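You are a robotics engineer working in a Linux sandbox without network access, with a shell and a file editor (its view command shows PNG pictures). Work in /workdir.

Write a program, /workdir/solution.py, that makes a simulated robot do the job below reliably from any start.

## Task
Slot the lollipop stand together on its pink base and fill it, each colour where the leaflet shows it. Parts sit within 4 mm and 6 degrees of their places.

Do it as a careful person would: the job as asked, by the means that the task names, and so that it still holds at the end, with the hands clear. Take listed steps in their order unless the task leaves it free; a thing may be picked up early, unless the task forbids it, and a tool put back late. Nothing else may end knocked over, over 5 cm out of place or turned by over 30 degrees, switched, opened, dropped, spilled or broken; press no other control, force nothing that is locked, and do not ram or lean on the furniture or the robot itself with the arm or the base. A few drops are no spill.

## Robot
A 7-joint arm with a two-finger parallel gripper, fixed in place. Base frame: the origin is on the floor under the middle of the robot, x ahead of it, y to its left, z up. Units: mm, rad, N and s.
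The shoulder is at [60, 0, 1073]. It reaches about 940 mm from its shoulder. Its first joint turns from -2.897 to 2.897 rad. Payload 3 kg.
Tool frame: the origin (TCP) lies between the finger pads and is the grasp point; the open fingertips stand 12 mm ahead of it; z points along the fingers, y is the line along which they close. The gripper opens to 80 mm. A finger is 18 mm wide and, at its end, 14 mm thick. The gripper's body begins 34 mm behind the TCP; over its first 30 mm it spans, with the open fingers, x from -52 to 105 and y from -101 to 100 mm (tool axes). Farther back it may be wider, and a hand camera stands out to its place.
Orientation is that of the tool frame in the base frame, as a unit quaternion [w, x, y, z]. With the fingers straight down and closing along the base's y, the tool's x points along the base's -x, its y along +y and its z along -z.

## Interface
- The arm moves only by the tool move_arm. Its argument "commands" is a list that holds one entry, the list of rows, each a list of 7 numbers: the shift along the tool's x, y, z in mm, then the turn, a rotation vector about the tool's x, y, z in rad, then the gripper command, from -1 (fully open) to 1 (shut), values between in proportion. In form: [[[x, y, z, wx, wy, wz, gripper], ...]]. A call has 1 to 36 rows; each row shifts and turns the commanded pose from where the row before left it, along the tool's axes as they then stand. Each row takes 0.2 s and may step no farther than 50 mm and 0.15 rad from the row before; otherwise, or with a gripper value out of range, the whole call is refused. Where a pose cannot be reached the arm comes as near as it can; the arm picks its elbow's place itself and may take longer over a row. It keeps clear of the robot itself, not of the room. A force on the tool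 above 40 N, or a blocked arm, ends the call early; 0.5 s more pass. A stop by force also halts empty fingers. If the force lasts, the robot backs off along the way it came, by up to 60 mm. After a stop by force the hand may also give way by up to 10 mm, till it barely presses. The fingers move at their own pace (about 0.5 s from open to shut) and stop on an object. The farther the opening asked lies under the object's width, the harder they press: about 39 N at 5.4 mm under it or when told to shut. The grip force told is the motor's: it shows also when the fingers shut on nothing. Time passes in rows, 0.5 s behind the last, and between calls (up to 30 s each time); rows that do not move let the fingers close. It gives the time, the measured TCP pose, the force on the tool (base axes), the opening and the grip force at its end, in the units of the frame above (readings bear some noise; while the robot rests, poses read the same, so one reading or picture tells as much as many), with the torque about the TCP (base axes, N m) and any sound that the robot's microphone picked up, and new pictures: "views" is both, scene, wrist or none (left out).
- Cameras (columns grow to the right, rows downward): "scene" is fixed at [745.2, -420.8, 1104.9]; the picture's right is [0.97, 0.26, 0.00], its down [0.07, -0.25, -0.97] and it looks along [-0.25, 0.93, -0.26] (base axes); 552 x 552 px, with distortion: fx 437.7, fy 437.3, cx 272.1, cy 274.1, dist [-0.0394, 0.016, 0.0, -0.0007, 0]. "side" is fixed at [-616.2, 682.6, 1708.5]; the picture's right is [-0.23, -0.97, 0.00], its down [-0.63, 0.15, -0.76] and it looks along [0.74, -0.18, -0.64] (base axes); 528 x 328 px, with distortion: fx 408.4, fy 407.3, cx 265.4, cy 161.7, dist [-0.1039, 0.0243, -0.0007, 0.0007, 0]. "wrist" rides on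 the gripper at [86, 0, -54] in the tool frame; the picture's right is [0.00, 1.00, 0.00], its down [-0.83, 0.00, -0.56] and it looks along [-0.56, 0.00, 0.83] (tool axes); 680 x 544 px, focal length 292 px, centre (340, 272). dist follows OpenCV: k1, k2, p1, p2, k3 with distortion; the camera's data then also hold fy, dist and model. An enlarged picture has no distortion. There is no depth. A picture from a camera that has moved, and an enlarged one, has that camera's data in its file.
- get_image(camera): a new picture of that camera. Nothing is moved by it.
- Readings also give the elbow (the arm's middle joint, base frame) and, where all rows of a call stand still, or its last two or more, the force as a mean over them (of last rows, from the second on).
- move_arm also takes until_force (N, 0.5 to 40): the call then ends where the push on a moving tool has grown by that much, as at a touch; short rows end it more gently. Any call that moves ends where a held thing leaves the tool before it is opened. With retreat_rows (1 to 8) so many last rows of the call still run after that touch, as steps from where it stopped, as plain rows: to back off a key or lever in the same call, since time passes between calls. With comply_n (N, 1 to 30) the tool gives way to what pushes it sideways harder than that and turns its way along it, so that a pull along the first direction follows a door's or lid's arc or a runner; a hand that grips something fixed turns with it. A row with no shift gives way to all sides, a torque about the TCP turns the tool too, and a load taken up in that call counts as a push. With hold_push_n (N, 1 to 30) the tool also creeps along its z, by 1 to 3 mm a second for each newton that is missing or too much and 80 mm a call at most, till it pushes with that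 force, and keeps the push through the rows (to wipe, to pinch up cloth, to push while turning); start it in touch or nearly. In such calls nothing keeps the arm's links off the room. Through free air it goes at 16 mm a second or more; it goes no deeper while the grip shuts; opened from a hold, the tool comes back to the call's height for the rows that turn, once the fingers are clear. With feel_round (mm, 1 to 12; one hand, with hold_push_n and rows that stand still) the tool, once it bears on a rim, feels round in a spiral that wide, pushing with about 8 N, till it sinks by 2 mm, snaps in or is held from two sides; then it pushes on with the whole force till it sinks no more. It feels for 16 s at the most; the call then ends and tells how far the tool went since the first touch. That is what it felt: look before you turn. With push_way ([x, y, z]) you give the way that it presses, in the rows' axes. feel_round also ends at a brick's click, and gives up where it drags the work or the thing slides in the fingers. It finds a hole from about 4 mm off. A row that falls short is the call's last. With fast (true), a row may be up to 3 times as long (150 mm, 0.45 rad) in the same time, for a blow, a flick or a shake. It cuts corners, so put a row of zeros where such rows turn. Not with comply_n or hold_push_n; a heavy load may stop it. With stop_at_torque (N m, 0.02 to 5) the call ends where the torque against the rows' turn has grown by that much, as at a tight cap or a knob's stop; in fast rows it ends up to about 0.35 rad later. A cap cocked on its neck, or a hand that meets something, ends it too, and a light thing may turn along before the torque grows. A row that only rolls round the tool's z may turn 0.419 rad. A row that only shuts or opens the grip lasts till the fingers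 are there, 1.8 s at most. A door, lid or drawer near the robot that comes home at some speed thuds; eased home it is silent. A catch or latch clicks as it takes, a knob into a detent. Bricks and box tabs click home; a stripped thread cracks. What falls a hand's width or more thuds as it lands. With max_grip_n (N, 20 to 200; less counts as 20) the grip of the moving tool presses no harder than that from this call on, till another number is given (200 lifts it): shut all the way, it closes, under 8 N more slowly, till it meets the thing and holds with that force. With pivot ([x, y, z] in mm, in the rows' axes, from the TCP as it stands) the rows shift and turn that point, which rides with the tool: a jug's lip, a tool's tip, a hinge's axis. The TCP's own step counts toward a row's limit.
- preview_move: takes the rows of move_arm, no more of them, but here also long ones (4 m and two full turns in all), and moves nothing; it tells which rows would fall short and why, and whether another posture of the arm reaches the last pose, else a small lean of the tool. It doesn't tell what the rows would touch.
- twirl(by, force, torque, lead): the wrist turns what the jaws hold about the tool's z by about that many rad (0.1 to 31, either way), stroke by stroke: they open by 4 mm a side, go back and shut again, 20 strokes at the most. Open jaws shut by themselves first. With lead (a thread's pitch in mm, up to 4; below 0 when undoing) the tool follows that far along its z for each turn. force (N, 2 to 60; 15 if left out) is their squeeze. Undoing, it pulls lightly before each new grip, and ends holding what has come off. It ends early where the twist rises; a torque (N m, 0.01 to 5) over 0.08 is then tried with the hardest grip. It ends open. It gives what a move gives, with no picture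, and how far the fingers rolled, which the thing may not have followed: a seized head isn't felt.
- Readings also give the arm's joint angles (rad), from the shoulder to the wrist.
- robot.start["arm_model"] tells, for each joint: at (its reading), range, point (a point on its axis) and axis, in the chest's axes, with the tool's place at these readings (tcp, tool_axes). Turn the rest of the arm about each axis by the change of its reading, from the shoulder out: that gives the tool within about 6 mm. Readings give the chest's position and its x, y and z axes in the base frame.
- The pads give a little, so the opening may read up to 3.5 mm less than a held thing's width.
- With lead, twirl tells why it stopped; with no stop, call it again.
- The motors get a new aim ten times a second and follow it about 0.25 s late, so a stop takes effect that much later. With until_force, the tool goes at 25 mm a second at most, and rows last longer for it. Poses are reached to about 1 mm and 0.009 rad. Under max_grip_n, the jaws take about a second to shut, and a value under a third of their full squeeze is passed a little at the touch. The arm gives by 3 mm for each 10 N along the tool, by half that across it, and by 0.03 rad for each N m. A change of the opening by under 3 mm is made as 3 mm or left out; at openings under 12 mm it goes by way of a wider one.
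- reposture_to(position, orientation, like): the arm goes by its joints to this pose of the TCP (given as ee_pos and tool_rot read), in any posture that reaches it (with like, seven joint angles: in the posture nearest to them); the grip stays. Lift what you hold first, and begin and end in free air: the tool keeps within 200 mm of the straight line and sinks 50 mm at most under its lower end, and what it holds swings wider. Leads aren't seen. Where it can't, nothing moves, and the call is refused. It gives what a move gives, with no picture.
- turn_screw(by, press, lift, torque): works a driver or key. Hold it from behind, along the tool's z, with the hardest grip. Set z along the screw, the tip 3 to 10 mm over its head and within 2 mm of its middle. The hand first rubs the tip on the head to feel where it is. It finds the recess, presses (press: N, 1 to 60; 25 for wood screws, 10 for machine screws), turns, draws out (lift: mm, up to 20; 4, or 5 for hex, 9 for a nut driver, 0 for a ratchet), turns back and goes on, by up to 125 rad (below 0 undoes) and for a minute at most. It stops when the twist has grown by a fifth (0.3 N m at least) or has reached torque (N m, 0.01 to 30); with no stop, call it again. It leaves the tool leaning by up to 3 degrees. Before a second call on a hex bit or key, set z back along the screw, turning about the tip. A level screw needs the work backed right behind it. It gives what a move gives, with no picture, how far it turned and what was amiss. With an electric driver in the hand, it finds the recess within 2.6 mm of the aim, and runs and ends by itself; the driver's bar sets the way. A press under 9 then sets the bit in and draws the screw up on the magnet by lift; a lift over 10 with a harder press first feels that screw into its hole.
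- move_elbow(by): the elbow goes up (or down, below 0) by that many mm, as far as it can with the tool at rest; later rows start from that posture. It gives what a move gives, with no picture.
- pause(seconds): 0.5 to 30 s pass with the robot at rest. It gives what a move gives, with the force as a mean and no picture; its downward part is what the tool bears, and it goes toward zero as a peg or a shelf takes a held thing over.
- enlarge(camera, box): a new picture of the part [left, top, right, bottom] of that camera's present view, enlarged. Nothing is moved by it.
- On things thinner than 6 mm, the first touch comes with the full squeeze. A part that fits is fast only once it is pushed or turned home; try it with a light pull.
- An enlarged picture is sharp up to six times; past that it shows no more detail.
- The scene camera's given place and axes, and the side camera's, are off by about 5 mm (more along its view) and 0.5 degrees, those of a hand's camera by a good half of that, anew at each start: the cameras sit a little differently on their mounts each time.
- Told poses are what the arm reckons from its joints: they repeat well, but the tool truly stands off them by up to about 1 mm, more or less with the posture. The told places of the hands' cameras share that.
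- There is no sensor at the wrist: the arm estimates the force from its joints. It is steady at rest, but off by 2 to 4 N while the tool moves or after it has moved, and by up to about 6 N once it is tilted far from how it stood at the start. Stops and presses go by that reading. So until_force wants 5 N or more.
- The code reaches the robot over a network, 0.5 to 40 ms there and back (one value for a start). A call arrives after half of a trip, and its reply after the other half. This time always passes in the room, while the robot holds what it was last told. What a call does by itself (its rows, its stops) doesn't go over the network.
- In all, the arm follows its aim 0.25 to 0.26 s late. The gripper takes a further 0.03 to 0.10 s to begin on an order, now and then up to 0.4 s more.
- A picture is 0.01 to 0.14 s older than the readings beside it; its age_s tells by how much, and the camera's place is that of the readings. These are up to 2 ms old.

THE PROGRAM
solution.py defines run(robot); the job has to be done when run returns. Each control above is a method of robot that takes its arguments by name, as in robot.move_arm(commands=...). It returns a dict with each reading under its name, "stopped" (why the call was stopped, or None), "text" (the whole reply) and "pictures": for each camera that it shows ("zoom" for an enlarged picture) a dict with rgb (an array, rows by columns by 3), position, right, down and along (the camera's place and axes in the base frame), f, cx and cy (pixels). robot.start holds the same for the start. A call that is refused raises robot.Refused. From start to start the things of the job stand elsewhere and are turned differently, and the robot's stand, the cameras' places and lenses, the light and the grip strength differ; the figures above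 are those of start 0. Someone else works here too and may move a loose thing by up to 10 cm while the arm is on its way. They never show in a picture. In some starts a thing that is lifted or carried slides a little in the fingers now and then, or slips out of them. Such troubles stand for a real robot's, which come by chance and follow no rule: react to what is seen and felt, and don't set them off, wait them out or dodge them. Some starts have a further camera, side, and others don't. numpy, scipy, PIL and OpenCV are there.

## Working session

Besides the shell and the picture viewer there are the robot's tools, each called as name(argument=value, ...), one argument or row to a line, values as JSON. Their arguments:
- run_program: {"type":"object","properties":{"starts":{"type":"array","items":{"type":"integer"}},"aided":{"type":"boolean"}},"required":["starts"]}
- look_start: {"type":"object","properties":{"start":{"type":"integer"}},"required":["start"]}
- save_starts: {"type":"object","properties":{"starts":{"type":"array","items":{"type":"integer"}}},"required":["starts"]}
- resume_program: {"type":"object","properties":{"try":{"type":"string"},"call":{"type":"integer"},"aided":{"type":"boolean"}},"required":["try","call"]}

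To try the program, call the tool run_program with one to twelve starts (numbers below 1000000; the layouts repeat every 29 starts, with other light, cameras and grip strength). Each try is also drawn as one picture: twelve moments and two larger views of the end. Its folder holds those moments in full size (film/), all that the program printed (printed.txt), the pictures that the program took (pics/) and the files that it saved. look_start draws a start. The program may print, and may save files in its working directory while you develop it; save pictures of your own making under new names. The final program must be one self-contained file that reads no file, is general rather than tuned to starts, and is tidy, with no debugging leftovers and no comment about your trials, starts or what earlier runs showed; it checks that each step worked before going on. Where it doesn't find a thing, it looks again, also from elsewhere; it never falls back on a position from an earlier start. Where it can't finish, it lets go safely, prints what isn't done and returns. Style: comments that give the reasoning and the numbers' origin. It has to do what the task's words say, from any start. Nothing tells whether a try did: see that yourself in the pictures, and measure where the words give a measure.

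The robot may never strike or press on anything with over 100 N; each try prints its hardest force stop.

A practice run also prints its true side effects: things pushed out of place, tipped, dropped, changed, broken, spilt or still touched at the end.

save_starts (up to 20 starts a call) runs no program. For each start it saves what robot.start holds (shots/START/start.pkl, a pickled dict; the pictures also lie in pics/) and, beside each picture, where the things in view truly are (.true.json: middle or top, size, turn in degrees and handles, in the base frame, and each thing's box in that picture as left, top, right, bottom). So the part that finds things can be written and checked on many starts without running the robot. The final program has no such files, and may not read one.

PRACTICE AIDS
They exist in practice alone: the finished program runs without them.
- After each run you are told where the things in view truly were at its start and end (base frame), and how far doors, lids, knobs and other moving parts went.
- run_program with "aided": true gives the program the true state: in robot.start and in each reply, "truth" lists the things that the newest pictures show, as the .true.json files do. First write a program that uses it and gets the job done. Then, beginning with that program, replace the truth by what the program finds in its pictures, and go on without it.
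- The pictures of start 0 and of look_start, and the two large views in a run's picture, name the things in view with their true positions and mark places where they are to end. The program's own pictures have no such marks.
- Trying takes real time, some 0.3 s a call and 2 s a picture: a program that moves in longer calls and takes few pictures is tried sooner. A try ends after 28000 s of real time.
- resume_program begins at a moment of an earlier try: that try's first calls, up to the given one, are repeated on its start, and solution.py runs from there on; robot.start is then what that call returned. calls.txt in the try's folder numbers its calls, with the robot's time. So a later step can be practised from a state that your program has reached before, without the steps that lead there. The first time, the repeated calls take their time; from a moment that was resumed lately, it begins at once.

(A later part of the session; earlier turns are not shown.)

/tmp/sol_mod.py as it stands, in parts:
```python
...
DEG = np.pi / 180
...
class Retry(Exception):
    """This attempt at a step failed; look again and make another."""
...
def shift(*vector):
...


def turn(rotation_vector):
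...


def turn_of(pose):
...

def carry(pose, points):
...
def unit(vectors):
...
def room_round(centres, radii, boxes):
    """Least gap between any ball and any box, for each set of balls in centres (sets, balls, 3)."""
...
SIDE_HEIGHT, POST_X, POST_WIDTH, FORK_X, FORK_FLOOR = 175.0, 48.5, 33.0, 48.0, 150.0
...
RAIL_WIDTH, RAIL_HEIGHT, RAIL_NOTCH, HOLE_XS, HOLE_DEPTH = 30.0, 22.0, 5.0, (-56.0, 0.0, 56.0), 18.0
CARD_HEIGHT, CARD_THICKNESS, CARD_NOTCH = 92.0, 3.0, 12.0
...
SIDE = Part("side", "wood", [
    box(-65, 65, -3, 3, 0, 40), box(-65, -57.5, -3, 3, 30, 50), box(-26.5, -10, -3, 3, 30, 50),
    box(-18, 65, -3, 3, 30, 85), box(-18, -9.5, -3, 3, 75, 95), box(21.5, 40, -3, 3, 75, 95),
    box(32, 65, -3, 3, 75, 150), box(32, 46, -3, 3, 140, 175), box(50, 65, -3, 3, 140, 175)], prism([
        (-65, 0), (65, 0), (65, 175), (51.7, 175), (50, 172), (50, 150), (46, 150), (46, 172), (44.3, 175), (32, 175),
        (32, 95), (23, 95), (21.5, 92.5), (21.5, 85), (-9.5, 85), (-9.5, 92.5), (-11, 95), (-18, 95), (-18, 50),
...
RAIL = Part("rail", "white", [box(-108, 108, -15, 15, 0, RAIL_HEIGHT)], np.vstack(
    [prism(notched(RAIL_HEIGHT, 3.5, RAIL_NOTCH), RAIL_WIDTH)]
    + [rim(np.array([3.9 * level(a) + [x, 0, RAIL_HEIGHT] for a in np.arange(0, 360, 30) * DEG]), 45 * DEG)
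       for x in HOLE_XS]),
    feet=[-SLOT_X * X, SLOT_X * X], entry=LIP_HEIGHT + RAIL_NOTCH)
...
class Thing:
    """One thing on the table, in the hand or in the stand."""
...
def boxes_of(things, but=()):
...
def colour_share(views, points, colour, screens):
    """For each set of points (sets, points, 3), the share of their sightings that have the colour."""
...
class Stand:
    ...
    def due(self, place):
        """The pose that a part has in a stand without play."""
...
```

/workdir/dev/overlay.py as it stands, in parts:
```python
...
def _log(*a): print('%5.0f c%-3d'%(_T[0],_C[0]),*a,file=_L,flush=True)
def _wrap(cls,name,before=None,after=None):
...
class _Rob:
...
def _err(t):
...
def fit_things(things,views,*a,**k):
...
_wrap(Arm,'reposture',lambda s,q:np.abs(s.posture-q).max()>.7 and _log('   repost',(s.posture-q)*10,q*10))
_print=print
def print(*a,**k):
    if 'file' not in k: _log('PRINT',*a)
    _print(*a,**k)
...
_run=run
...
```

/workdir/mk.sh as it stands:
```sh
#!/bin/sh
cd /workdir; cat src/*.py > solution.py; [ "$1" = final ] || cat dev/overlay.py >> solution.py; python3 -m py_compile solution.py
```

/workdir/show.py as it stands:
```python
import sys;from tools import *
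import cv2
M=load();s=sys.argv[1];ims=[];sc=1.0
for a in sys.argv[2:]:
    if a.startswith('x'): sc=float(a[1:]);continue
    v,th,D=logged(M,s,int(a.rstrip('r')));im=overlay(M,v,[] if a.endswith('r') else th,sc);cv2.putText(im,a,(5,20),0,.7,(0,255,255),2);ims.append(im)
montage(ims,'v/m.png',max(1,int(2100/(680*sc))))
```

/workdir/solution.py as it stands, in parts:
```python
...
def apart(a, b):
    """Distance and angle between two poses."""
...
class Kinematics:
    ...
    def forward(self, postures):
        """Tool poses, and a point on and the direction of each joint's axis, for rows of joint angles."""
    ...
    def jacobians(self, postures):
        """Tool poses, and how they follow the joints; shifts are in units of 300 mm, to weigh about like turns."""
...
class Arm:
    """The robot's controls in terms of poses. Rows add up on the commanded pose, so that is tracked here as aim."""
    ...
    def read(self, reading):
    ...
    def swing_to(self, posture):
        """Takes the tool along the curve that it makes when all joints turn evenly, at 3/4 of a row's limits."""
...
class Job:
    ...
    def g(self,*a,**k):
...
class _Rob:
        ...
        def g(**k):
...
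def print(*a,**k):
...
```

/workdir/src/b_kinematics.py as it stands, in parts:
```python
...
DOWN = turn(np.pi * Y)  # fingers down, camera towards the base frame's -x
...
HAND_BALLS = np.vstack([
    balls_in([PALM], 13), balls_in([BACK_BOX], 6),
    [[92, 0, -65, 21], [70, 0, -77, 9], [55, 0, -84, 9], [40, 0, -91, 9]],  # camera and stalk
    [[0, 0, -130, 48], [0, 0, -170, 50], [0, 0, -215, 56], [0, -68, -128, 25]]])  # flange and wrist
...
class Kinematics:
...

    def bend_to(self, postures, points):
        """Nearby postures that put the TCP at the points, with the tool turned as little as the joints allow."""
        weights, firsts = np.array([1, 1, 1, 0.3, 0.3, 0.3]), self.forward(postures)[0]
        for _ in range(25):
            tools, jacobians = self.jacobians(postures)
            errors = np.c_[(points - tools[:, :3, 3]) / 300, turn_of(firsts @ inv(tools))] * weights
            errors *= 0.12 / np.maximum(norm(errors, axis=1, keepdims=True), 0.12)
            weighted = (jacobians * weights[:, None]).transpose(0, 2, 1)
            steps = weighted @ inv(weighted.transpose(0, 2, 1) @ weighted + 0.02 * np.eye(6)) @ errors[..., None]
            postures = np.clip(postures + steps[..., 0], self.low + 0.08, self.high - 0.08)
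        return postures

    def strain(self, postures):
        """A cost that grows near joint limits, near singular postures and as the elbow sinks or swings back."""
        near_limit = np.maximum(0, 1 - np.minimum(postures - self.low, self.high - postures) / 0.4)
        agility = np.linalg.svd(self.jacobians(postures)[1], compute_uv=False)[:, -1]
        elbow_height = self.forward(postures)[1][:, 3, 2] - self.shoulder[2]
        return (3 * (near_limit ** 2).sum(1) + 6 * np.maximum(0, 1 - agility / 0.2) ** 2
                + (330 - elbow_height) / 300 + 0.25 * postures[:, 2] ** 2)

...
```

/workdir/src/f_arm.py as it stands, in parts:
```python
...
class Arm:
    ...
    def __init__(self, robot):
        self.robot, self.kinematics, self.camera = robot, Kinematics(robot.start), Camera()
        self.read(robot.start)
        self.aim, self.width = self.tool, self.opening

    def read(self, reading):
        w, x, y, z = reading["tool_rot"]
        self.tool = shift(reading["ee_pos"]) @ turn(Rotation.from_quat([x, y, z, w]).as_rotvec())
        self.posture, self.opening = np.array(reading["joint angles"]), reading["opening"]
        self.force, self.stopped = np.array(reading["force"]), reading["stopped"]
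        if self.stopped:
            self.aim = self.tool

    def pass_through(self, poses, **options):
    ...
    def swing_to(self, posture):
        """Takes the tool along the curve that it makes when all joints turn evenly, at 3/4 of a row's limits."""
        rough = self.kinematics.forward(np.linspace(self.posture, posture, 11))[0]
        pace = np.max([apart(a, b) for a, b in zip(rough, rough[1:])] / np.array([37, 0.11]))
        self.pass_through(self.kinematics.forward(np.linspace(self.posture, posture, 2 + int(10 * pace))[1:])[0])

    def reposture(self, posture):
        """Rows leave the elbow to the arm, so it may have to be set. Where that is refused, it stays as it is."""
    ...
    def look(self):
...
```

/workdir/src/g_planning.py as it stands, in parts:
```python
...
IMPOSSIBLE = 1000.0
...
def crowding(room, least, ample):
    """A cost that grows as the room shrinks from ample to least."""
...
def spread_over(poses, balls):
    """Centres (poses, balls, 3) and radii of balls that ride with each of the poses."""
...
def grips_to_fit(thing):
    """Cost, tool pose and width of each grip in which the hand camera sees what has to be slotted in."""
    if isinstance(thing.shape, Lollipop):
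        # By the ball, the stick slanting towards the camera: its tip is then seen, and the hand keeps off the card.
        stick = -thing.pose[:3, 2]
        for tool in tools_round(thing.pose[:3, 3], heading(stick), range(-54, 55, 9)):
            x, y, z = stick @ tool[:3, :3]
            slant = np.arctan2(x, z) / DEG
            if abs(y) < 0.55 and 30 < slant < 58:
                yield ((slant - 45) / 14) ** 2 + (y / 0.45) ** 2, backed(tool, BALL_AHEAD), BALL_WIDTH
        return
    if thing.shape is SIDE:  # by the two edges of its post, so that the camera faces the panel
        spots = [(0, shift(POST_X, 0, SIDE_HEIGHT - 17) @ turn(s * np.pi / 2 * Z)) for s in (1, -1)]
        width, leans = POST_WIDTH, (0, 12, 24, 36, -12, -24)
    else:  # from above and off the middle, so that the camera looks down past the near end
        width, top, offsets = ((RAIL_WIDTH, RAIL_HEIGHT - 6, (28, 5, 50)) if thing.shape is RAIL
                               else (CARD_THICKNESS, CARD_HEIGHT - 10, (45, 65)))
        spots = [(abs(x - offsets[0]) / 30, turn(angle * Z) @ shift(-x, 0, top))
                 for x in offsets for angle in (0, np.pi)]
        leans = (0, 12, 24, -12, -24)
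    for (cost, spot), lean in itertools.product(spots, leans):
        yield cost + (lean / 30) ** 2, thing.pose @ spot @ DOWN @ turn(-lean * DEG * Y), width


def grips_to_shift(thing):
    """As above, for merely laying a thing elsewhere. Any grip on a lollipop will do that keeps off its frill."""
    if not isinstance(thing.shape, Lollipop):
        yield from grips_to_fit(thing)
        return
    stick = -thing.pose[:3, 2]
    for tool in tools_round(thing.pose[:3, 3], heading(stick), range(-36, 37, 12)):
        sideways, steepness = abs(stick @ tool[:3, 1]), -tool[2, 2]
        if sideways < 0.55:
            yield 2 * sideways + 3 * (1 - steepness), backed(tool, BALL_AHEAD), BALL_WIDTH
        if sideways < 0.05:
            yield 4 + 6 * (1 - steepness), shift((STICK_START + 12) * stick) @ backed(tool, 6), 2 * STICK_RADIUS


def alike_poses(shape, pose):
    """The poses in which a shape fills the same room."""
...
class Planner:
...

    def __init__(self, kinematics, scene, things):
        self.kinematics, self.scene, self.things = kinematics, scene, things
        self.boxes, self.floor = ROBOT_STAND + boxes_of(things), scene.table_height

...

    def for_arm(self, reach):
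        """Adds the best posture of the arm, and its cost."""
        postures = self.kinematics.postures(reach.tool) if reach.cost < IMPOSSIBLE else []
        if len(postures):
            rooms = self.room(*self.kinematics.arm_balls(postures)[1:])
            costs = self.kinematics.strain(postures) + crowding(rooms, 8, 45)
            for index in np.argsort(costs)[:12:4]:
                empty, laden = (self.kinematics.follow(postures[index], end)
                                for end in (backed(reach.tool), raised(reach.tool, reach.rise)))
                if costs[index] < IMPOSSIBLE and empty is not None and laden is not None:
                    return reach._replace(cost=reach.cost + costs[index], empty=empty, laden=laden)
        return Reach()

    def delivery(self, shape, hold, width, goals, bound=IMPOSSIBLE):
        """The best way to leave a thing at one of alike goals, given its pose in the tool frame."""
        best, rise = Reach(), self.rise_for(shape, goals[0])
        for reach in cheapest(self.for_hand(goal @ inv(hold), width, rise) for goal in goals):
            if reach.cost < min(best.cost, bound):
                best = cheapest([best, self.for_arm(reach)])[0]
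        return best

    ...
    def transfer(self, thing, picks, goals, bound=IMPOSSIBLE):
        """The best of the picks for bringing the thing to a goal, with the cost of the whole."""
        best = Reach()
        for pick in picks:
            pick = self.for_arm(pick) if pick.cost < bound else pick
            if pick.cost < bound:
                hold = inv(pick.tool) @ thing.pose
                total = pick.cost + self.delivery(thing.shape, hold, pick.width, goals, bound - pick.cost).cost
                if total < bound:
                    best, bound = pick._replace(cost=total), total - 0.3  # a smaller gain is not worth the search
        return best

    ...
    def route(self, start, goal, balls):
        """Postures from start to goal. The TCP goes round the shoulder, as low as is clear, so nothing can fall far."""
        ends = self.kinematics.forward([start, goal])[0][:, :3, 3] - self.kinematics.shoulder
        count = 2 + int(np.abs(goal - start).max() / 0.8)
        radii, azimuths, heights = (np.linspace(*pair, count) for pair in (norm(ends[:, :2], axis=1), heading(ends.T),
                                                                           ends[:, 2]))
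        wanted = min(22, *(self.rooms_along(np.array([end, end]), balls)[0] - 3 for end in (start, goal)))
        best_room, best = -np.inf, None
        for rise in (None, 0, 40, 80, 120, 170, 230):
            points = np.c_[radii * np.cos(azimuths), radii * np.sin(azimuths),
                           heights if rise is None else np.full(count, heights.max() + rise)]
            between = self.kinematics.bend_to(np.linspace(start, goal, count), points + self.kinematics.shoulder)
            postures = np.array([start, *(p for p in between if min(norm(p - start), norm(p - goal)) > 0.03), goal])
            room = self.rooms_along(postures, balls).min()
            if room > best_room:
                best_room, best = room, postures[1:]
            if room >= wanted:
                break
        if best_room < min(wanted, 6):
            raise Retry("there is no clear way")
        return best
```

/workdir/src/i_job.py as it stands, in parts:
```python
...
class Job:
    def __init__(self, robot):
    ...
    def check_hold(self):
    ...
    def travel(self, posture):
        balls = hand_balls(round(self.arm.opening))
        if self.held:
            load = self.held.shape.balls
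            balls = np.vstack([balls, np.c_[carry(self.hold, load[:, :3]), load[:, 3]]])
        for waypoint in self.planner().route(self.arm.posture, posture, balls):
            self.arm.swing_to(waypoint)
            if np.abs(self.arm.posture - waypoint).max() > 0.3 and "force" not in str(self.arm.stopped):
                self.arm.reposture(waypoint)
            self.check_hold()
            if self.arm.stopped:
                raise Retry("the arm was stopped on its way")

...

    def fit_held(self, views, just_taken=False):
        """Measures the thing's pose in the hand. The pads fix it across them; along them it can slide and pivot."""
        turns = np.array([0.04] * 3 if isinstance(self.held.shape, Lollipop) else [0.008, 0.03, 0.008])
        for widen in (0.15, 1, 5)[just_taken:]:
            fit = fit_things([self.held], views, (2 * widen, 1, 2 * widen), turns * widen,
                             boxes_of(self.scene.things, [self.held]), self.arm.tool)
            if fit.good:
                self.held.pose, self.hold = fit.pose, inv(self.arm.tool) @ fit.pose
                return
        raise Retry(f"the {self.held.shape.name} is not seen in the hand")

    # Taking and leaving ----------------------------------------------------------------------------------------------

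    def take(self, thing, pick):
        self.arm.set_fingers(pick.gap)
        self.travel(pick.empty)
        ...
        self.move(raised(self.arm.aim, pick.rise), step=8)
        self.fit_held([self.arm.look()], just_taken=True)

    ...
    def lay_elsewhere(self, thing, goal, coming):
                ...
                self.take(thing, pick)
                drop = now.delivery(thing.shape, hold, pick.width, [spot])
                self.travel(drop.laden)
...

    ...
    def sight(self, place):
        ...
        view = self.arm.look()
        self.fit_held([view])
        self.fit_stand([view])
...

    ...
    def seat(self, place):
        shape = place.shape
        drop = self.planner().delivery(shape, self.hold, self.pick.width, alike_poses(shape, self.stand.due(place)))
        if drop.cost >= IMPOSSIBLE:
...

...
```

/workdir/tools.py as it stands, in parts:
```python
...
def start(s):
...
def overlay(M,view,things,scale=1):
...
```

run_program(
  starts=[18,1,2],
  aided=true,
)

```text
start 18: the program crashed; ended at 267 s after 184 calls; force stops 0; side effects: lolly green is still touched; picture: runs/019_start18/film.png
truly, at the start (base frame, mm): stand base middle [561.0, 358.0, 752.0], turned 90.0 degrees; stepped side middle [579.0, 665.0, 833.0], turned -89.0 degrees; stepped side middle [625.0, 586.0, 833.0], turned 91.0 degrees; drilled rail middle [424.0, 629.0, 751.0], turned 86.0 degrees; drilled rail middle [423.0, 389.0, 751.0], turned -87.0 degrees; header card middle [536.0, 623.0, 792.0], turned -89.0 degrees; red lollipop middle [724.0, -67.0, 748.0], turned 140.0 degrees; yellow lollipop middle [748.0, 201.0, 748.0], turned 30.0 degrees; green lollipop middle [430.0, 2.0, 748.0], turned 5.0 degrees; green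 lollipop middle [396.0, 224.0, 748.0], turned -33.0 degrees; red lollipop middle [468.0, 97.0, 748.0], turned -177.0 degrees; yellow lollipop middle [491.0, 209.0, 748.0], turned -64.0 degrees; drilled block middle [560.0, 100.0, 754.0], turned -90.0 degrees; panel holder middle [580.0, 625.0, 753.0], turned -89.0 degrees
truly, at the end (base frame, mm): stand base middle [561.0, 358.0, 752.0], turned 90.0 degrees; stepped side middle [560.0, 451.0, 837.0], turned 0.0 degrees; stepped side middle [561.0, 267.0, 837.0], turned 0.0 degrees; drilled rail middle [566.0, 359.0, 841.0], turned 90.0 degrees; drilled rail middle [518.0, 358.0, 796.0], turned -90.0 degrees; header card middle [608.0, 359.0, 934.0], turned -90.0 degrees; red lollipop middle [724.0, -67.0, 748.0], turned 140.0 degrees; yellow lollipop middle [734.0, 212.0, 748.0], turned -14.0 degrees; green lollipop middle [430.0, 2.0, 748.0], turned 5.0 degrees; green lollipop middle [520.0, 362.0, 1020.0], turned 25.0 degrees; red lollipop middle [468.0, 97.0, 748.0], turned -177.0 degrees; yellow lollipop middle [491.0, 209.0, 748.0], turned -64.0 degrees; drilled block middle [560.0, 100.0, 754.0], turned -90.0 degrees; panel holder middle [580.0, 625.0, 753.0], turned -89.0 degrees
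t 266.7 calls 184 pics 52 cpu 27
Traceback (most recent call last):
  File "solution.py", line 1631, in run
    try: _run(_Rob(robot))
         ~~~~^^^^^^^^^^^^^
  File "solution.py", line 1559, in run
    job.do()
    ~~~~~~^^
  File "solution.py", line 1552, in do
    self.keep_trying(self.fill, place)
    ~~~~~~~~~~~~~~~~^^^^^^^^^^^^^^^^^^
  File "solution.py", line 1540, in keep_trying
    return step(*arguments)
  File "solution.py", line 1535, in fill
    self.seat(place)
    ~~~~~~~~~^^^^^^^
  File "solution.py", line 1573, in g
    r=f(self,*a,**k)
  File "solution.py", line 1479, in seat
    self.travel(drop.laden)
    ~~~~~~~~~~~^^^^^^^^^^^^
  File "solution.py", line 1294, in travel
    self.arm.swing_to(waypoint)
    ~~~~~~~~~~~~~~~~~^^^^^^^^^^
  File "solution.py", line 918, in swing_to
    self.pass_through(self.kinematics.forward(np.linspace(self.posture, posture, 2 + int(10 * pace))[1:])[0])
    ~~~~~~~~~~~~~~~~~^^^^^^^^^^^^^^^^^^^^^^^^^^^^^^^^^^^^^^^^^^^^^^^^^^^^^^^^^^^^^^^^^^^^^^^^^^^^^^^^^^^^^^^^
  File "solution.py", line 900, in pass_through
    reading = self.robot.move_arm(commands=[rows], **options)
  File "solution.py", line 1582, in g
    try: r=getattr(s.r,n)(**k)
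           ~~~~~~~~~~~~~~^^^^^
Refused: row 1 steps farther than a row can; nothing moved

start 1: the program crashed; ended at 223 s after 149 calls; force stops 0; side effects: lolly rail is still touched; picture: runs/019_start1/film.png
truly, at the start (base frame, mm): stand base middle [284.0, 536.0, 752.0], turned -48.0 degrees; stepped side middle [91.0, 779.0, 833.0], turned -11.0 degrees; stepped side middle [178.0, 808.0, 833.0], turned 169.0 degrees; drilled rail middle [-17.0, 590.0, 751.0], turned 132.0 degrees; drilled rail middle [272.0, 247.0, 751.0], turned -58.0 degrees; header card middle [122.0, 729.0, 792.0], turned -11.0 degrees; red lollipop middle [612.0, 357.0, 748.0], turned 59.0 degrees; yellow lollipop middle [77.0, 490.0, 748.0], turned 35.0 degrees; green lollipop middle [497.0, 340.0, 748.0], turned -172.0 degrees; green lollipop middle [213.0, 435.0, 748.0], turned -132.0 degrees; red lollipop middle [505.0, 452.0, 748.0], turned 58.0 degrees; yellow lollipop middle [445.0, 149.0, 748.0], turned -84.0 degrees; drilled block middle [396.0, 325.0, 754.0], turned -45.0 degrees
truly, at the end (base frame, mm): stand base middle [284.0, 536.0, 752.0], turned -48.0 degrees; stepped side middle [222.0, 605.0, 837.0], turned 42.0 degrees; stepped side middle [346.0, 468.0, 837.0], turned 42.0 degrees; drilled rail middle [253.0, 509.0, 796.0], turned 132.0 degrees; drilled rail middle [335.0, 506.0, 1095.0], turned -62.0 degrees; header card middle [122.0, 729.0, 792.0], turned -11.0 degrees; red lollipop middle [612.0, 357.0, 748.0], turned 59.0 degrees; yellow lollipop middle [77.0, 490.0, 748.0], turned 35.0 degrees; green lollipop middle [497.0, 340.0, 748.0], turned -172.0 degrees; green lollipop middle [168.0, 443.0, 748.0], turned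 2.0 degrees; red lollipop middle [505.0, 452.0, 748.0], turned 58.0 degrees; yellow lollipop middle [445.0, 149.0, 748.0], turned -84.0 degrees; drilled block middle [396.0, 325.0, 754.0], turned -45.0 degrees; leaflet middle [623.0, 606.0, 873.0], turned -48.0 degrees
t 222.9 calls 149 pics 39 cpu 28
Traceback (most recent call last):
  File "solution.py", line 1631, in run
    try: _run(_Rob(robot))
         ~~~~^^^^^^^^^^^^^
  File "solution.py", line 1559, in run
    job.do()
    ~~~~~~^^
  File "solution.py", line 1552, in do
    self.keep_trying(self.fill, place)
    ~~~~~~~~~~~~~~~~^^^^^^^^^^^^^^^^^^
  File "solution.py", line 1540, in keep_trying
    return step(*arguments)
  File "solution.py", line 1535, in fill
    self.seat(place)
    ~~~~~~~~~^^^^^^^
  File "solution.py", line 1573, in g
    r=f(self,*a,**k)
  File "solution.py", line 1479, in seat
    self.travel(drop.laden)
    ~~~~~~~~~~~^^^^^^^^^^^^
  File "solution.py", line 1294, in travel
    self.arm.swing_to(waypoint)
    ~~~~~~~~~~~~~~~~~^^^^^^^^^^
  File "solution.py", line 918, in swing_to
    self.pass_through(self.kinematics.forward(np.linspace(self.posture, posture, 2 + int(10 * pace))[1:])[0])
    ~~~~~~~~~~~~~~~~~^^^^^^^^^^^^^^^^^^^^^^^^^^^^^^^^^^^^^^^^^^^^^^^^^^^^^^^^^^^^^^^^^^^^^^^^^^^^^^^^^^^^^^^^
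  File "solution.py", line 900, in pass_through
    reading = self.robot.move_arm(commands=[rows], **options)
  File "solution.py", line 1582, in g
    try: r=getattr(s.r,n)(**k)
           ~~~~~~~~~~~~~~^^^^^
Refused: row 1 steps farther than a row can; nothing moved

start 2: the program ran to its end; ended at 165 s after 115 calls; force stops 0; side effects: lolly side is still touched; picture: runs/019_start2/film.png
truly, at the start (base frame, mm): stand base middle [400.0, 499.0, 752.0], turned -46.0 degrees; stepped side middle [210.0, 765.0, 833.0], turned -28.0 degrees; stepped side middle [301.0, 767.0, 833.0], turned 152.0 degrees; drilled rail middle [124.0, 619.0, 751.0], turned -21.0 degrees; drilled rail middle [292.0, 383.0, 751.0], turned -43.0 degrees; header card middle [225.0, 707.0, 792.0], turned -28.0 degrees; red lollipop middle [586.0, 464.0, 748.0], turned 95.0 degrees; yellow lollipop middle [616.0, 117.0, 749.0], turned 8.0 degrees; green lollipop middle [692.0, 332.0, 748.0], turned -141.0 degrees; green lollipop middle [389.0, 246.0, 748.0], turned 93.0 degrees; red lollipop middle [625.0, 411.0, 748.0], turned -76.0 degrees; yellow lollipop middle [511.0, 185.0, 748.0], turned -15.0 degrees; drilled block middle [573.0, 290.0, 754.0], turned -45.0 degrees
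truly, at the end (base frame, mm): stand base middle [400.0, 499.0, 752.0], turned -46.0 degrees; stepped side middle [334.0, 565.0, 894.0], turned 44.0 degrees; stepped side middle [301.0, 767.0, 833.0], turned 152.0 degrees; drilled rail middle [124.0, 619.0, 751.0], turned -21.0 degrees; drilled rail middle [292.0, 383.0, 751.0], turned -43.0 degrees; header card middle [225.0, 707.0, 792.0], turned -28.0 degrees; red lollipop middle [780.0, 234.0, 748.0], turned -129.0 degrees; yellow lollipop middle [616.0, 117.0, 749.0], turned 8.0 degrees; green lollipop middle [692.0, 332.0, 748.0], turned -141.0 degrees; green lollipop middle [389.0, 246.0, 748.0], turned 93.0 degrees; red lollipop middle [715.0, 154.0, 749.0], turned -121.0 degrees; yellow lollipop middle [511.0, 185.0, 748.0], turned -15.0 degrees; panel holder middle [246.0, 746.0, 753.0], turned -28.0 degrees; leaflet middle [767.0, 500.0, 873.0], turned -46.0 degrees; drilled block middle [573.0, 290.0, 754.0], turned -45.0 degrees
Trying again: the side is not seen in the hand
Not finished: it does not go in
t 165.4 calls 115 pics 31 cpu 26
```

```bash
cd /workdir && tail -5 runs/019_start18/log.txt | cut -c1-200; tail -4 runs/019_start1/log.txt | cut -c1-200; tail -5 runs/019_start1/calls.txt; cut -c1-170 runs/019_start2/log.txt | head -42
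```

```text
  267 c182    ! move_arm  {'out of reach, approached as far as the arm can': 'row 17 (row 17: joint 5, 6 at its end (1 is at the shoulder); short by 6.0 mm and 0.035 rad)'} [-2.1, -0.4, 1.5] 25.4
  267 c182    repost [ 11.1  -5.  -10.   -6.5  27.5 -10.8 -28.9] [ 16.3   0.1 -10.1  24.5   1.1   5.   16.6]
  267 c183 REFUSED reposture_to it found no way there; nothing moved
  267 c184 REFUSED move_arm row 1 steps farther than a row can; nothing moved
  267 c184 PRINT t 266.7 calls 184 pics 52 cpu 27
  223 c147    repost [-19.9  -4.9  17.7  -5.9 -22.5 -12.4  25.8] [12.3 -0.7 -1.2 24.3 -6.1  6.6 -5.9]
  223 c148 REFUSED reposture_to it found no way there; nothing moved
  223 c149 REFUSED move_arm row 1 steps farther than a row can; nothing moved
  223 c149 PRINT t 222.9 calls 149 pics 39 cpu 28
141 208.7 s get_image
142 211.0 s move_arm
143 214.5 s move_arm
144 218.3 s move_arm
145 222.9 s move_arm
   28 c24  found 15 missing [] cpu 20
   28 c24  cam [ 1.8 -1.   3.9] table 740.5 ['g', 'r', 'y', 'r', 'y', 'g']
   28 c24  LAY red lollipop
   28 c24  TAKE red lollipop [595.1 401.4 754.5] cost 1.7 gap 40 rise 40 z [  0.   0. -10.] cpu 21
   56 c29      fit red lo 1 v [11] sup 0.93 col 0.90 n 52 d [ 0.5  0.2 -1.1] [ 0.2 -0.7 -0.2] err [ 0.8 -0.5  0.4] 81
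   59 c31      fit red lo 1 v [12] sup 1.00 col 0.80 n 54 d [ 0.8  0.5 -0.3] [-0.   0.   0.2] err [ 1.6 -0.   0.1] 81
   64 c35      fit red lo 1 v [13] sup 0.79 col 0.96 n 40 d [0.3 0.2 0.3] [-0.   0.2 -0.1] err [ 1.8 -0.3 -0.8] 81
   73 c41  RELEASE [ 1.  -0.3  0. ]
   76 c43  laid True
   76 c43  LAY red lollipop
   76 c43  TAKE red lollipop [618.  467.5 753.8] cost 3.0 gap 40 rise 40 z [  0.   0. -10.] cpu 23
   81 c46      fit red lo 1 v [14] sup 0.89 col 0.97 n 58 d [-0.4  0.1  0.1] [ 0.1 -1.  -0.5] err [ 0.4 -0.9  1.9] 81
   83 c48      fit red lo 1 v [15] sup 1.00 col 0.87 n 50 d [-0.  -0.3  0.2] [-0.1  0.4  0.1] err [ 0.4 -1.1  2. ] 81
   88 c52      fit red lo 1 v [16] sup 1.00 col 0.89 n 38 d [-0.3 -0.7  1.6] [-0.4  1.9  0.7] err [ 0.2 -1.3  2.7] 81
  104 c62  RELEASE [-0.3 -0.2  0.8]
  107 c64  laid True
  107 c64  TAKE side [211.  764.6 746. ] cost 1.0 gap 47 rise 50 z [ -0.   0. -10.] cpu 24
  117 c71      fit side 1 v [17] sup 0.95 col 1.00 n 447 d [-0.  -0.7  0.5] [-0.1  0.1 -0.2] err [ 1.1 -1.1  1.1] 0
  120 c73      fit side 1 v [18] sup 0.92 col 1.00 n 446 d [-0.3  0.   0.1] [-0.2  0.1 -0.1] err [ 0.8 -0.9  1.2] 0
  125 c77      fit side 1 v [19] sup 0.96 col 0.99 n 458 d [0.3 0.  0.3] [ 0.3 -0.1  0.1] err [ 0.7 -0.6  1.2] 0
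  125 c77  SEAT left side
  132 c82      fit side 1 v [20] sup 0.27 col 0.73 n 459 d [0.9 0.3 0.2] [-0.2 -0.2  0. ] err [ 0.2 -2.  28.1] 2
  132 c82      fit side 1 v [20] sup 0.28 col 0.71 n 460 d [ 4.4 -3.3 -2.2] [-1.1 -1.6 -0.2] err [ 3.1 -5.2 25.6] 2
  132 c82      fit side 1 v [20] sup 0.22 col 0.64 n 458 d [ 4.1 -2.6 -1. ] [-1.9 -3.   1.1] err [ 2.5 -4.5 26.6] 2
  132 c82  PRINT Trying again: the side is not seen in the hand
  132 c82  SEAT left side
  133 c84      fit side 1 v [21] sup 0.28 col 0.75 n 459 d [1.4 0.6 0.1] [-0.2 -0.2  0. ] err [ 0.8 -1.9 28. ] 2
  133 c84      fit side 1 v [21] sup 0.22 col 0.75 n 458 d [ 4.6 -2.8 -0.3] [-1.8 -2.4  0.3] err [ 3.3 -4.8 27.4] 2
  133 c84      fit side 1 v [21] sup 0.43 col 0.81 n 462 d [  5.5   1.7 -20.9] [ 2.7 -1.9 -0.4] err [ 4.3 -1.7  6. ] 2
  133 c84      stand v [21] share 1.00 n 89 d [ 0.6  0.  -0.5]
  133 c84    misfit [ 1.2  8.3 15. ] [ 1.7  8.1 22.1]
  134 c86      fit side 1 v [22] sup 0.60 col 0.78 n 464 d [ 0.8 -0.6 -0.5] [-0.2 -0.2  0. ] err [ 2.9 -3.4  6.6] 1
  134 c86      stand v [22] share 1.00 n 80 d [ 0.6 -0.2 -0.5]
  134 c86    misfit [ 2.1  2.1 19.5] [ 1.4  2.1 20.8]
  136 c88    hover [ 0.4 -0.4 17.8] [ 0.  -0.4 18. ] F [-0.3 -1.1 -0.8]
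  139 c89     ! move_arm stopped in row 10: TOUCH {} [0.9, -0.1, 0.3] 32.0
  139 c89    lower [-0.   0.8  6.1] [-0.4  0.8  6.6] F [0.7 0.6 0.3]
  139 c90      fit side 1 v [23] sup 0.58 col 0.85 n 431 d [ 1.2  0.7 -0.5] [-0.1 -0.2  0. ] err [ 4.1 -1.8  5.4] 2
  139 c90      stand v [23] share 1.00 n 82 d [ 0.5  0.2 -0.3]
  139 c90    misfit [0.5 2.  5.4] [0.3 2.  6. ]
  140 c92      fit side 1 v [24] sup 0.65 col 0.87 n 462 d [ 0.4  0.2 -0.3] [-0.  -0.1 -0. ] err [ 4.1 -1.3  5.5] 2
  140 c92      stand v [24] share 1.00 n 82 d [ 0.9  0.1 -0.5]
```

```bash
cd /workdir && grep -n "REFUSED\|repost\|reach" runs/019_start*/log.txt | cut -c1-220; python3 show.py 2 19 20 22
```

```text
runs/019_start1/log.txt:80:  214 c143    repost [-16.1   1.4  15.1  -4.6 -17.2 -10.3  19.1] [12.3 -5.8 -4.5 29.2 -7.9  4.7 -7.3]
runs/019_start1/log.txt:81:  214 c144 REFUSED reposture_to it found no way there; nothing moved
runs/019_start1/log.txt:82:  218 c145    repost [-19.1  -3.5  17.5  -4.3 -13.9 -10.6  16.9] [ 12.9  -3.2  -3.3  27.1 -10.5   4.8  -3.2]
runs/019_start1/log.txt:83:  218 c146 REFUSED reposture_to it found no way there; nothing moved
runs/019_start1/log.txt:84:  223 c147    ! move_arm  {'out of reach, approached as far as the arm can': 'row 19 (row 19: joint 5, 6 at its end (1 is at the shoulder); short by 10.0 mm and 0.052 rad)'} [1.3, -1.2, 0.4] 29
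runs/019_start1/log.txt:85:  223 c147    repost [-19.9  -4.9  17.7  -5.9 -22.5 -12.4  25.8] [12.3 -0.7 -1.2 24.3 -6.1  6.6 -5.9]
runs/019_start1/log.txt:86:  223 c148 REFUSED reposture_to it found no way there; nothing moved
runs/019_start1/log.txt:87:  223 c149 REFUSED move_arm row 1 steps farther than a row can; nothing moved
runs/019_start18/log.txt:111:  246 c169    repost [-14.3  -2.   12.9   3.7 -11.9  12.5  15.4] [14.4 -7.5 -7.6 26.6 24.4 -5.   2.4]
runs/019_start18/log.txt:116:  263 c180    repost [ 13.6  -3.6 -12.3  -5.2  19.5  -9.1 -21.3] [10.1 -2.2 -4.3 27.3  6.2  3.4 16.4]
runs/019_start18/log.txt:117:  263 c181 REFUSED reposture_to it found no way there; nothing moved
runs/019_start18/log.txt:118:  267 c182    ! move_arm  {'out of reach, approached as far as the arm can': 'row 17 (row 17: joint 5, 6 at its end (1 is at the shoulder); short by 6.0 mm and 0.035 rad)'} [-2.1, -0.4, 1.5] 
runs/019_start18/log.txt:119:  267 c182    repost [ 11.1  -5.  -10.   -6.5  27.5 -10.8 -28.9] [ 16.3   0.1 -10.1  24.5   1.1   5.   16.6]
runs/019_start18/log.txt:120:  267 c183 REFUSED reposture_to it found no way there; nothing moved
runs/019_start18/log.txt:121:  267 c184 REFUSED move_arm row 1 steps farther than a row can; nothing moved
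```

View /workdir/v/m.png

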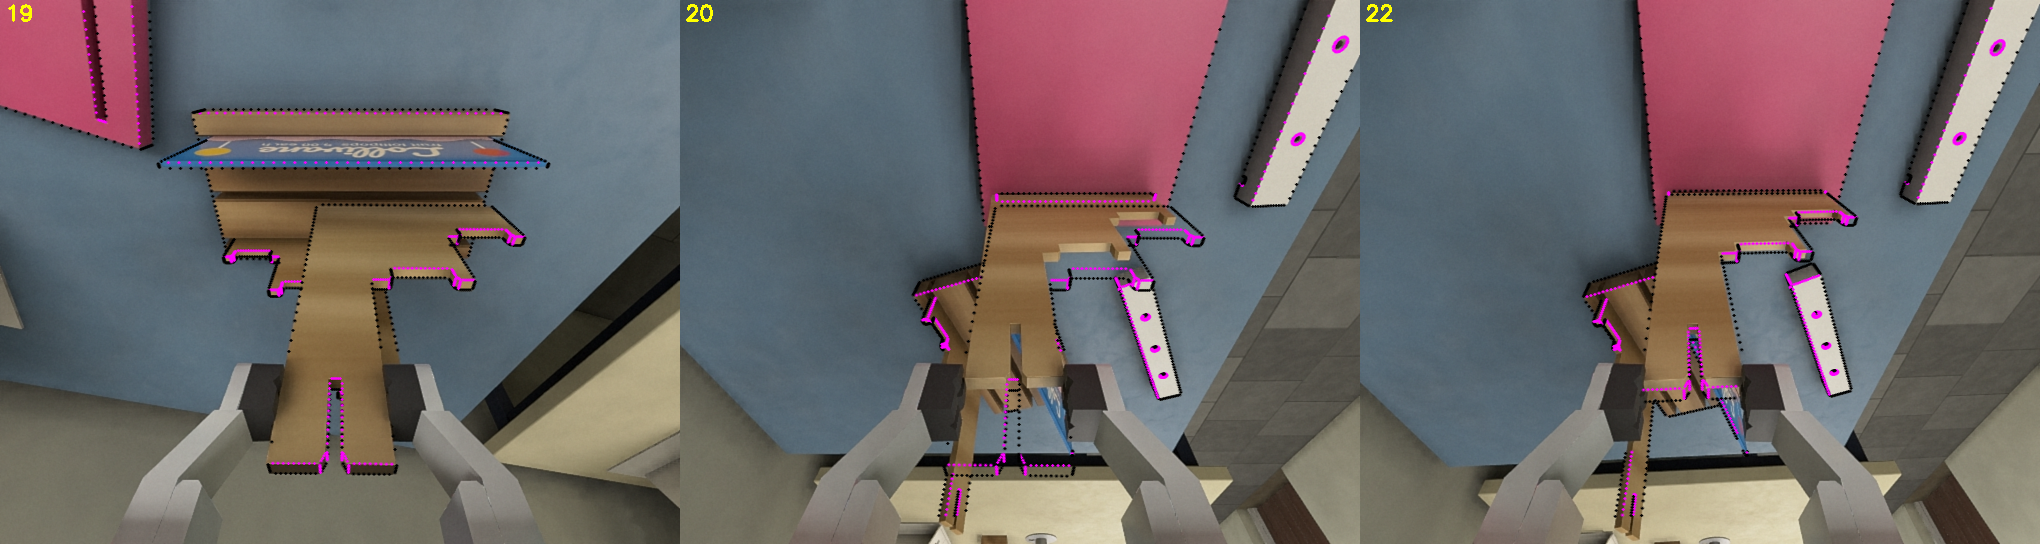

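```bash
cd /workdir && cat src/[a-f]*.py > solution.py && cat >> solution.py <<'E'
def run(robot):
    np.set_printoptions(precision=2,suppress=True,linewidth=200)
    A=Arm(robot);K=A.kinematics;t=[robot.start['time_s']];A.width=0
    def go(q):
        P=K.forward(np.linspace(A.posture,q,21))[0];g=P[-1];x,y,z,w=Rotation.from_matrix(g[:3,:3]).as_quat().tolist()
        dev=(P[10]-(P[0]+P[-1])/2)[:3,3];rot=apart(P[10],P[0])[1]
        try:
            r=robot.reposture_to(position=g[:3,3].tolist(),orientation=[w,x,y,z],like=q.tolist());A.aim=g;A.read(r)
            print('ok',q,'%.2f'%np.abs(A.posture-q).max(),round(r['time_s']-t[0],1),dev.round(),'%.2f'%rot);t[0]=r['time_s'];return r
        except robot.Refused as e: print('refused',q,dev.round(),'%.2f'%rot)
    def null(q,d):
        last=np.array([0,0,0,0,-1.,0,0])
        for k in range(40):
            n=np.linalg.svd(K.jacobians(q)[1][0])[2][-1];n*=np.sign(n@last);last=n;q=q+n*d/40/np.abs(n).max()
        return q
    q=A.posture.copy();q[0]-=1;q[1]+=.3;q[3]-=.5;q[5]+=.4;A.swing_to(q);q0=A.posture;print(q0)
    for d in (.2,.4,.7,1,1.4,2):
        if go(null(q0,d)): go(q0)
    for k in range(8): go(null(A.posture,.4))
E
```

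```text
(no output)
```

resume_program(
  try="013_start18",
  call=181,
)

```text
start 18: the program ran to its end; ended at 278 s after 21 calls; force stops 0; side effects: lolly green is still touched; picture: runs/020_start18/film.png
truly, at the start (base frame, mm): stand base middle [561.0, 358.0, 752.0], turned 90.0 degrees; stepped side middle [579.0, 665.0, 833.0], turned -89.0 degrees; stepped side middle [625.0, 586.0, 833.0], turned 91.0 degrees; drilled rail middle [424.0, 629.0, 751.0], turned 86.0 degrees; drilled rail middle [423.0, 389.0, 751.0], turned -87.0 degrees; header card middle [536.0, 623.0, 792.0], turned -89.0 degrees; red lollipop middle [724.0, -67.0, 748.0], turned 140.0 degrees; yellow lollipop middle [748.0, 201.0, 748.0], turned 30.0 degrees; green lollipop middle [430.0, 2.0, 748.0], turned 5.0 degrees; green lollipop middle [396.0, 224.0, 748.0], turned -33.0 degrees; red lollipop middle [468.0, 97.0, 748.0], turned -177.0 degrees; yellow lollipop middle [491.0, 209.0, 748.0], turned -64.0 degrees; drilled block middle [560.0, 100.0, 754.0], turned -90.0 degrees; panel holder middle [580.0, 625.0, 753.0], turned -89.0 degrees
truly, at the end (base frame, mm): stand base middle [561.0, 358.0, 752.0], turned 90.0 degrees; stepped side middle [561.0, 451.0, 837.0], turned 0.0 degrees; stepped side middle [561.0, 267.0, 837.0], turned 0.0 degrees; drilled rail middle [567.0, 358.0, 841.0], turned 90.0 degrees; drilled rail middle [520.0, 359.0, 796.0], turned -90.0 degrees; header card middle [609.0, 358.0, 934.0], turned -90.0 degrees; red lollipop middle [724.0, -67.0, 748.0], turned 140.0 degrees; yellow lollipop middle [743.0, 211.0, 748.0], turned -15.0 degrees; green lollipop middle [430.0, 2.0, 748.0], turned 5.0 degrees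; green lollipop middle [644.0, -199.0, 1110.0], turned -93.0 degrees; red lollipop middle [468.0, 97.0, 748.0], turned -177.0 degrees; yellow lollipop middle [491.0, 209.0, 748.0], turned -64.0 degrees
[ 0.8  -0.21 -1.07  2.25  2.1   0.18  0.64]
ok [ 0.6  -0.16 -0.89  2.27  2.07  0.23  0.7 ] 0.01 5.1 [-0. -0.  2.] 0.00
ok [ 0.8  -0.21 -1.07  2.25  2.1   0.18  0.64] 0.06 1.1 [-0. -0.  2.] 0.01
ok [ 0.4  -0.14 -0.7   2.28  2.06  0.26  0.74] 0.03 1.3 [-0. -0.  3.] 0.01
ok [ 0.8  -0.21 -1.07  2.25  2.1   0.18  0.64] 0.05 1.3 [-0. -0.  6.] 0.01
ok [ 0.1  -0.11 -0.41  2.29  2.05  0.29  0.78] 0.02 1.8 [-0. -0.  9.] 0.02
ok [ 0.8  -0.21 -1.07  2.25  2.1   0.18  0.64] 0.06 1.8 [-1. -0. 12.] 0.02
ok [-0.2  -0.1  -0.12  2.3   2.04  0.32  0.81] 0.04 2.3 [-1. -0. 15.] 0.03
ok [ 0.8  -0.21 -1.07  2.25  2.1   0.18  0.64] 0.06 2.2 [-1. -1. 18.] 0.03
ok [-0.6  -0.11  0.27  2.3   2.04  0.35  0.84] 0.06 2.9 [-1. -0. 24.] 0.04
ok [ 0.8  -0.21 -1.07  2.25  2.1   0.18  0.64] 0.06 2.9 [-2. -0. 27.] 0.05
ok [-1.2  -0.16  0.84  2.32  2.03  0.43  0.91] 0.08 3.7 [-3.  1. 45.] 0.08
ok [ 0.8  -0.21 -1.07  2.25  2.1   0.18  0.64] 0.06 3.8 [-3.  0. 47.] 0.09
ok [ 0.34 -0.13 -0.64  2.28  2.05  0.26  0.76] 0.04 1.4 [-0. -0.  4.] 0.01
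ok [-0.11 -0.11 -0.22  2.29  2.04  0.31  0.8 ] 0.02 1.4 [-0. -0.  2.] 0.00
ok [-0.49 -0.11  0.16  2.3   2.04  0.34  0.83] 0.05 1.3 [-0.  0.  1.] 0.00
ok [-0.84 -0.12  0.5   2.31  2.04  0.38  0.86] 0.02 1.4 [-0.  0.  2.] 0.00
ok [-1.26 -0.18  0.9   2.32  2.04  0.44  0.91] 0.07 1.3 [-0.  0.  3.] 0.01
ok [-1.59 -0.33  1.18  2.35  2.05  0.58  1.01] 0.08 1.3 [0. 1. 9.] 0.02
ok [-1.11 -0.15  0.76  2.32  2.05  0.41  0.88] 0.05 1.4 [0. 1. 7.] 0.01
ok [-1.47 -0.24  1.08  2.33  2.05  0.51  0.95] 0.08 1.3 [0. 1. 6.] 0.01
```

```bash
cd /workdir && python3 - <<'E'
p='src/b_kinematics.py';s=open(p).read()
a=s.index("    def bend_to(");b=s.index("    def strain(")
s=s[:a]+'''    def bend_to(self, postures, points):
        """Nearby postures that put the TCP at the points, with the tool not turned by much."""
        weights, firsts, first_tools = np.array([1, 1, 1, 0.15, 0.15, 0.15]), postures, self.forward(postures)[0]
        for _ in range(20):
            tools, jacobians = self.jacobians(postures)
            errors = np.c_[(points - tools[:, :3, 3]) / 300, turn_of(first_tools @ inv(tools))] * weights
            weighted = (jacobians * weights[:, None]).transpose(0, 2, 1)
            steps = np.linalg.solve(weighted @ weighted.transpose(0, 2, 1) + 0.03 * np.eye(7),
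                                    weighted @ errors[..., None] + 0.005 * (firsts - postures)[..., None])[..., 0]
            steps *= 0.2 / np.maximum(norm(steps, axis=1, keepdims=True), 0.2)
            postures = np.clip(postures + steps, self.low + 0.12, self.high - 0.12)
        return postures

'''+s[b:]
open(p,'w').write(s)

p='src/f_arm.py';s=open(p).read()
s=s.replace('''        self.read(robot.start)
        self.aim, self.width = self.tool, self.opening
''','''        self.aim = np.eye(4)
        self.read(robot.start)
        self.width = self.opening
''')
s=s.replace('''        if self.stopped:
            self.aim = self.tool
''','''        distance, angle = apart(self.aim, self.tool)
        self.short = bool(self.stopped) or distance > 4 or angle > 0.03
        if self.short:
            self.aim = self.tool
''')
s=s.replace('''            if self.stopped:
                break''','''            if self.short:
                break''')
s=s.replace('''        rough = self.kinematics.forward(np.linspace(self.posture''','''        if np.any(np.greater(apart(self.aim, self.tool), (1.5, 0.014))):  # more than the arm's own error: left by a stop
            self.aim = self.tool
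        rough = self.kinematics.forward(np.linspace(self.posture''')
open(p,'w').write(s)

p='src/g_planning.py';s=open(p).read()
a=s.index("    if thing.shape is SIDE:  # by the two");b=s.index("def grips_to_shift")
s=s[:a]+'''    if thing.shape is SIDE:  # by the two edges of its post, so that the camera faces the panel
        spots = [(cost, shift(POST_X, 0, SIDE_HEIGHT - depth) @ turn(s * np.pi / 2 * Z))
                 for s in (1, -1) for cost, depth in ((0, 26), (0.5, 17))]
        width, leans = POST_WIDTH, (0, 12, 24, 36, -12, -24)
    else:  # from above and off the middle, so that the camera looks down past the near end
        width, heights, offsets = ((RAIL_WIDTH, (15, 18), (28, 5, 50)) if thing.shape is RAIL
                                   else (CARD_THICKNESS, (CARD_HEIGHT - 20, CARD_HEIGHT - 10), (40, 60)))
        spots = [(abs(x - offsets[0]) / 30 + 0.5 * (z > heights[0]), turn(angle * Z) @ shift(-x, 0, z))
                 for x in offsets for z in heights for angle in (0, np.pi)]
        leans = (0, 12, 24, -12, -24)
    for (cost, spot), lean in itertools.product(spots, leans):
        tool = thing.pose @ spot @ DOWN @ turn(-lean * DEG * Y)
        if room_round(*spread_over([tool], HAND_BALLS), thing.boxes)[0] > 4:
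            yield cost + (lean / 30) ** 2, tool, width


'''+s[b:]
s=s.replace('''    def __init__(self, kinematics, scene, things):
        self.kinematics, self.scene, self.things = kinematics, scene, things
''','''    def __init__(self, kinematics, scene, things):
        self.kinematics, self.scene, self.things = kinematics, scene, things
''')
s=s.replace('''    def for_arm(self, reach):
        """Adds the best posture of the arm, and its cost."""''','''    def for_arm(self, reach, near=None):
        """Adds the best posture of the arm, if need be one near a given posture, and its cost."""''')
s=s.replace('''crowding(rooms, 8, 45)
''','''crowding(rooms, 8, 45)
            if near is not None:  # swinging the wrist over makes for a long carry
                costs += 0.3 * np.abs(postures[:, 4] - near[4])
''')
s=s.replace("def delivery(self, shape, hold, width, goals, bound=IMPOSSIBLE):","def delivery(self, shape, hold, width, goals, posture, bound=IMPOSSIBLE):")
s=s.replace("self.for_arm(reach)])[0]","self.for_arm(reach, posture)])[0]")
s=s.replace('''                total = pick.cost + self.delivery(thing.shape, hold, pick.width, goals, bound - pick.cost).cost
''','''                drop = self.delivery(thing.shape, hold, pick.width, goals, pick.laden, bound - pick.cost)
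                total = pick.cost + drop.cost
''')
s=s.replace("best_room, best = room, postures[1:]","best_room, best = room, postures")
s=s.replace('''            raise Retry("there is no clear way")
        return best
''','''            raise Retry("there is no clear way")
        return [p for a, b in zip(best, best[1:]) for p in np.linspace(a, b, 2 + int(np.abs(b - a).max() / 0.9))[1:]]
''')
open(p,'w').write(s)

p='src/i_job.py';s=open(p).read()
s=s.replace('''            if np.abs(self.arm.posture - waypoint).max() > 0.3 and "force" not in str(self.arm.stopped):
                self.arm.reposture(waypoint)
            self.check_hold()
            if self.arm.stopped:
''','''            if not self.arm.stopped and (self.arm.short or np.abs(self.arm.posture - waypoint).max() > 0.35):
                self.arm.reposture(waypoint)
            self.check_hold()
            if self.arm.short:
''')
a=s.index("    def fit_held(");b=s.index("    # Taking and leaving")
s=s[:a]+'''    def fit_held(self, view, just_taken=False):
        """Measures the thing's pose in the hand. The pads fix it across them; along them it can slide and pivot."""
        shape, tool, screens = self.held.shape, self.arm.tool, boxes_of(self.scene.things, [self.held])
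        turns = np.array([0.04] * 3 if isinstance(shape, Lollipop) else [0.01, 0.03, 0.01])

        def fit_from(pose, doubt):
            return fit_things([Thing(shape, pose)], [view], (2 * doubt, 1, 2 * doubt), turns * doubt, screens, tool)

        fit = fit_from(self.held.pose, 1 if just_taken else 0.15)
        if fit.support < 0.7:
            down = unit(carry(turn(-turn_of(tool)), -Z) * [1, 0, 1])
            guesses = np.array([tool @ shift(slide * down) @ turn(pivot * DEG * Y) @ self.hold
                                for slide in range(0, 41, 4) for pivot in range(-60, 61, 3)])
            filled = colour_share([view], np.array([carry(pose, shape.inside) for pose in guesses]), shape.colour, [])
            guesses = [*guesses[20::82], *guesses[np.argsort(-filled)[:24:2]]]
            fits = [fit_from(self.held.pose, 1)] + [fit_from(fit_from(pose, 2.5).pose, 1) for pose in guesses]
            fit = max([fit] + fits, key=lambda other: other.good * (other.support + 0.1 * (other is fit)))
        if not fit.good:
            raise Retry(f"the {shape.name} is not seen in the hand")
        self.held.pose, self.hold = fit.pose, inv(tool) @ fit.pose

'''+s[b:]
s=s.replace("self.fit_held([self.arm.look()], just_taken=True)","self.fit_held(self.arm.look(), just_taken=True)").replace("self.fit_held([view])","self.fit_held(view)")
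s=s.replace("pick.width, [spot])","pick.width, [spot], pick.laden)")
s=s.replace("self.pick.width, alike_poses(shape, self.stand.due(place)))","self.pick.width, alike_poses(shape, self.stand.due(place)), self.arm.posture)")
open(p,'w').write(s)

p='dev/overlay.py';s=open(p).read()
s=s.replace("_print=print",'''_H=[None]
def _fh0(s,v,**k): _Q[0]=1;_H[0]=(s.hold,time.process_time());_FL.clear()
def _fh1(s,r,v,**k):
    _Q[0]=0;f=next(f for f in _FL if f.pose is s.held.pose)
    _log('    held',s.held.shape.name[:6],'v',v.n,'sup %.2f first %.2f/%d'%(f.support,_FL[0].support,len(_FL)),'slid',(s.hold@inv(_H[0][0]))[:3,3],turn_of(s.hold@inv(_H[0][0]))/DEG,'err',*_err(s.held),'op',s.arm.opening)
_FL=[];_wrap(Fit,'__init__',after=lambda s,*a:_FL.append(s))
_wrap(Job,'fit_held',_fh0,_fh1)
_print=print''')
s=s.replace("    if 'file' not in k: _log('PRINT',*a)","    if 'file' not in k: _Q[0]=0;_log('PRINT',*a)")
s=s.replace('''    try: _run(_Rob(robot))
''','''    try: _run(_Rob(robot))
    except Exception as e: _log(traceback.format_exc());print('CRASH',repr(e)[:200])
''')
open(p,'w').write(s)
E
./mk.sh
```

```text
(no output)
```

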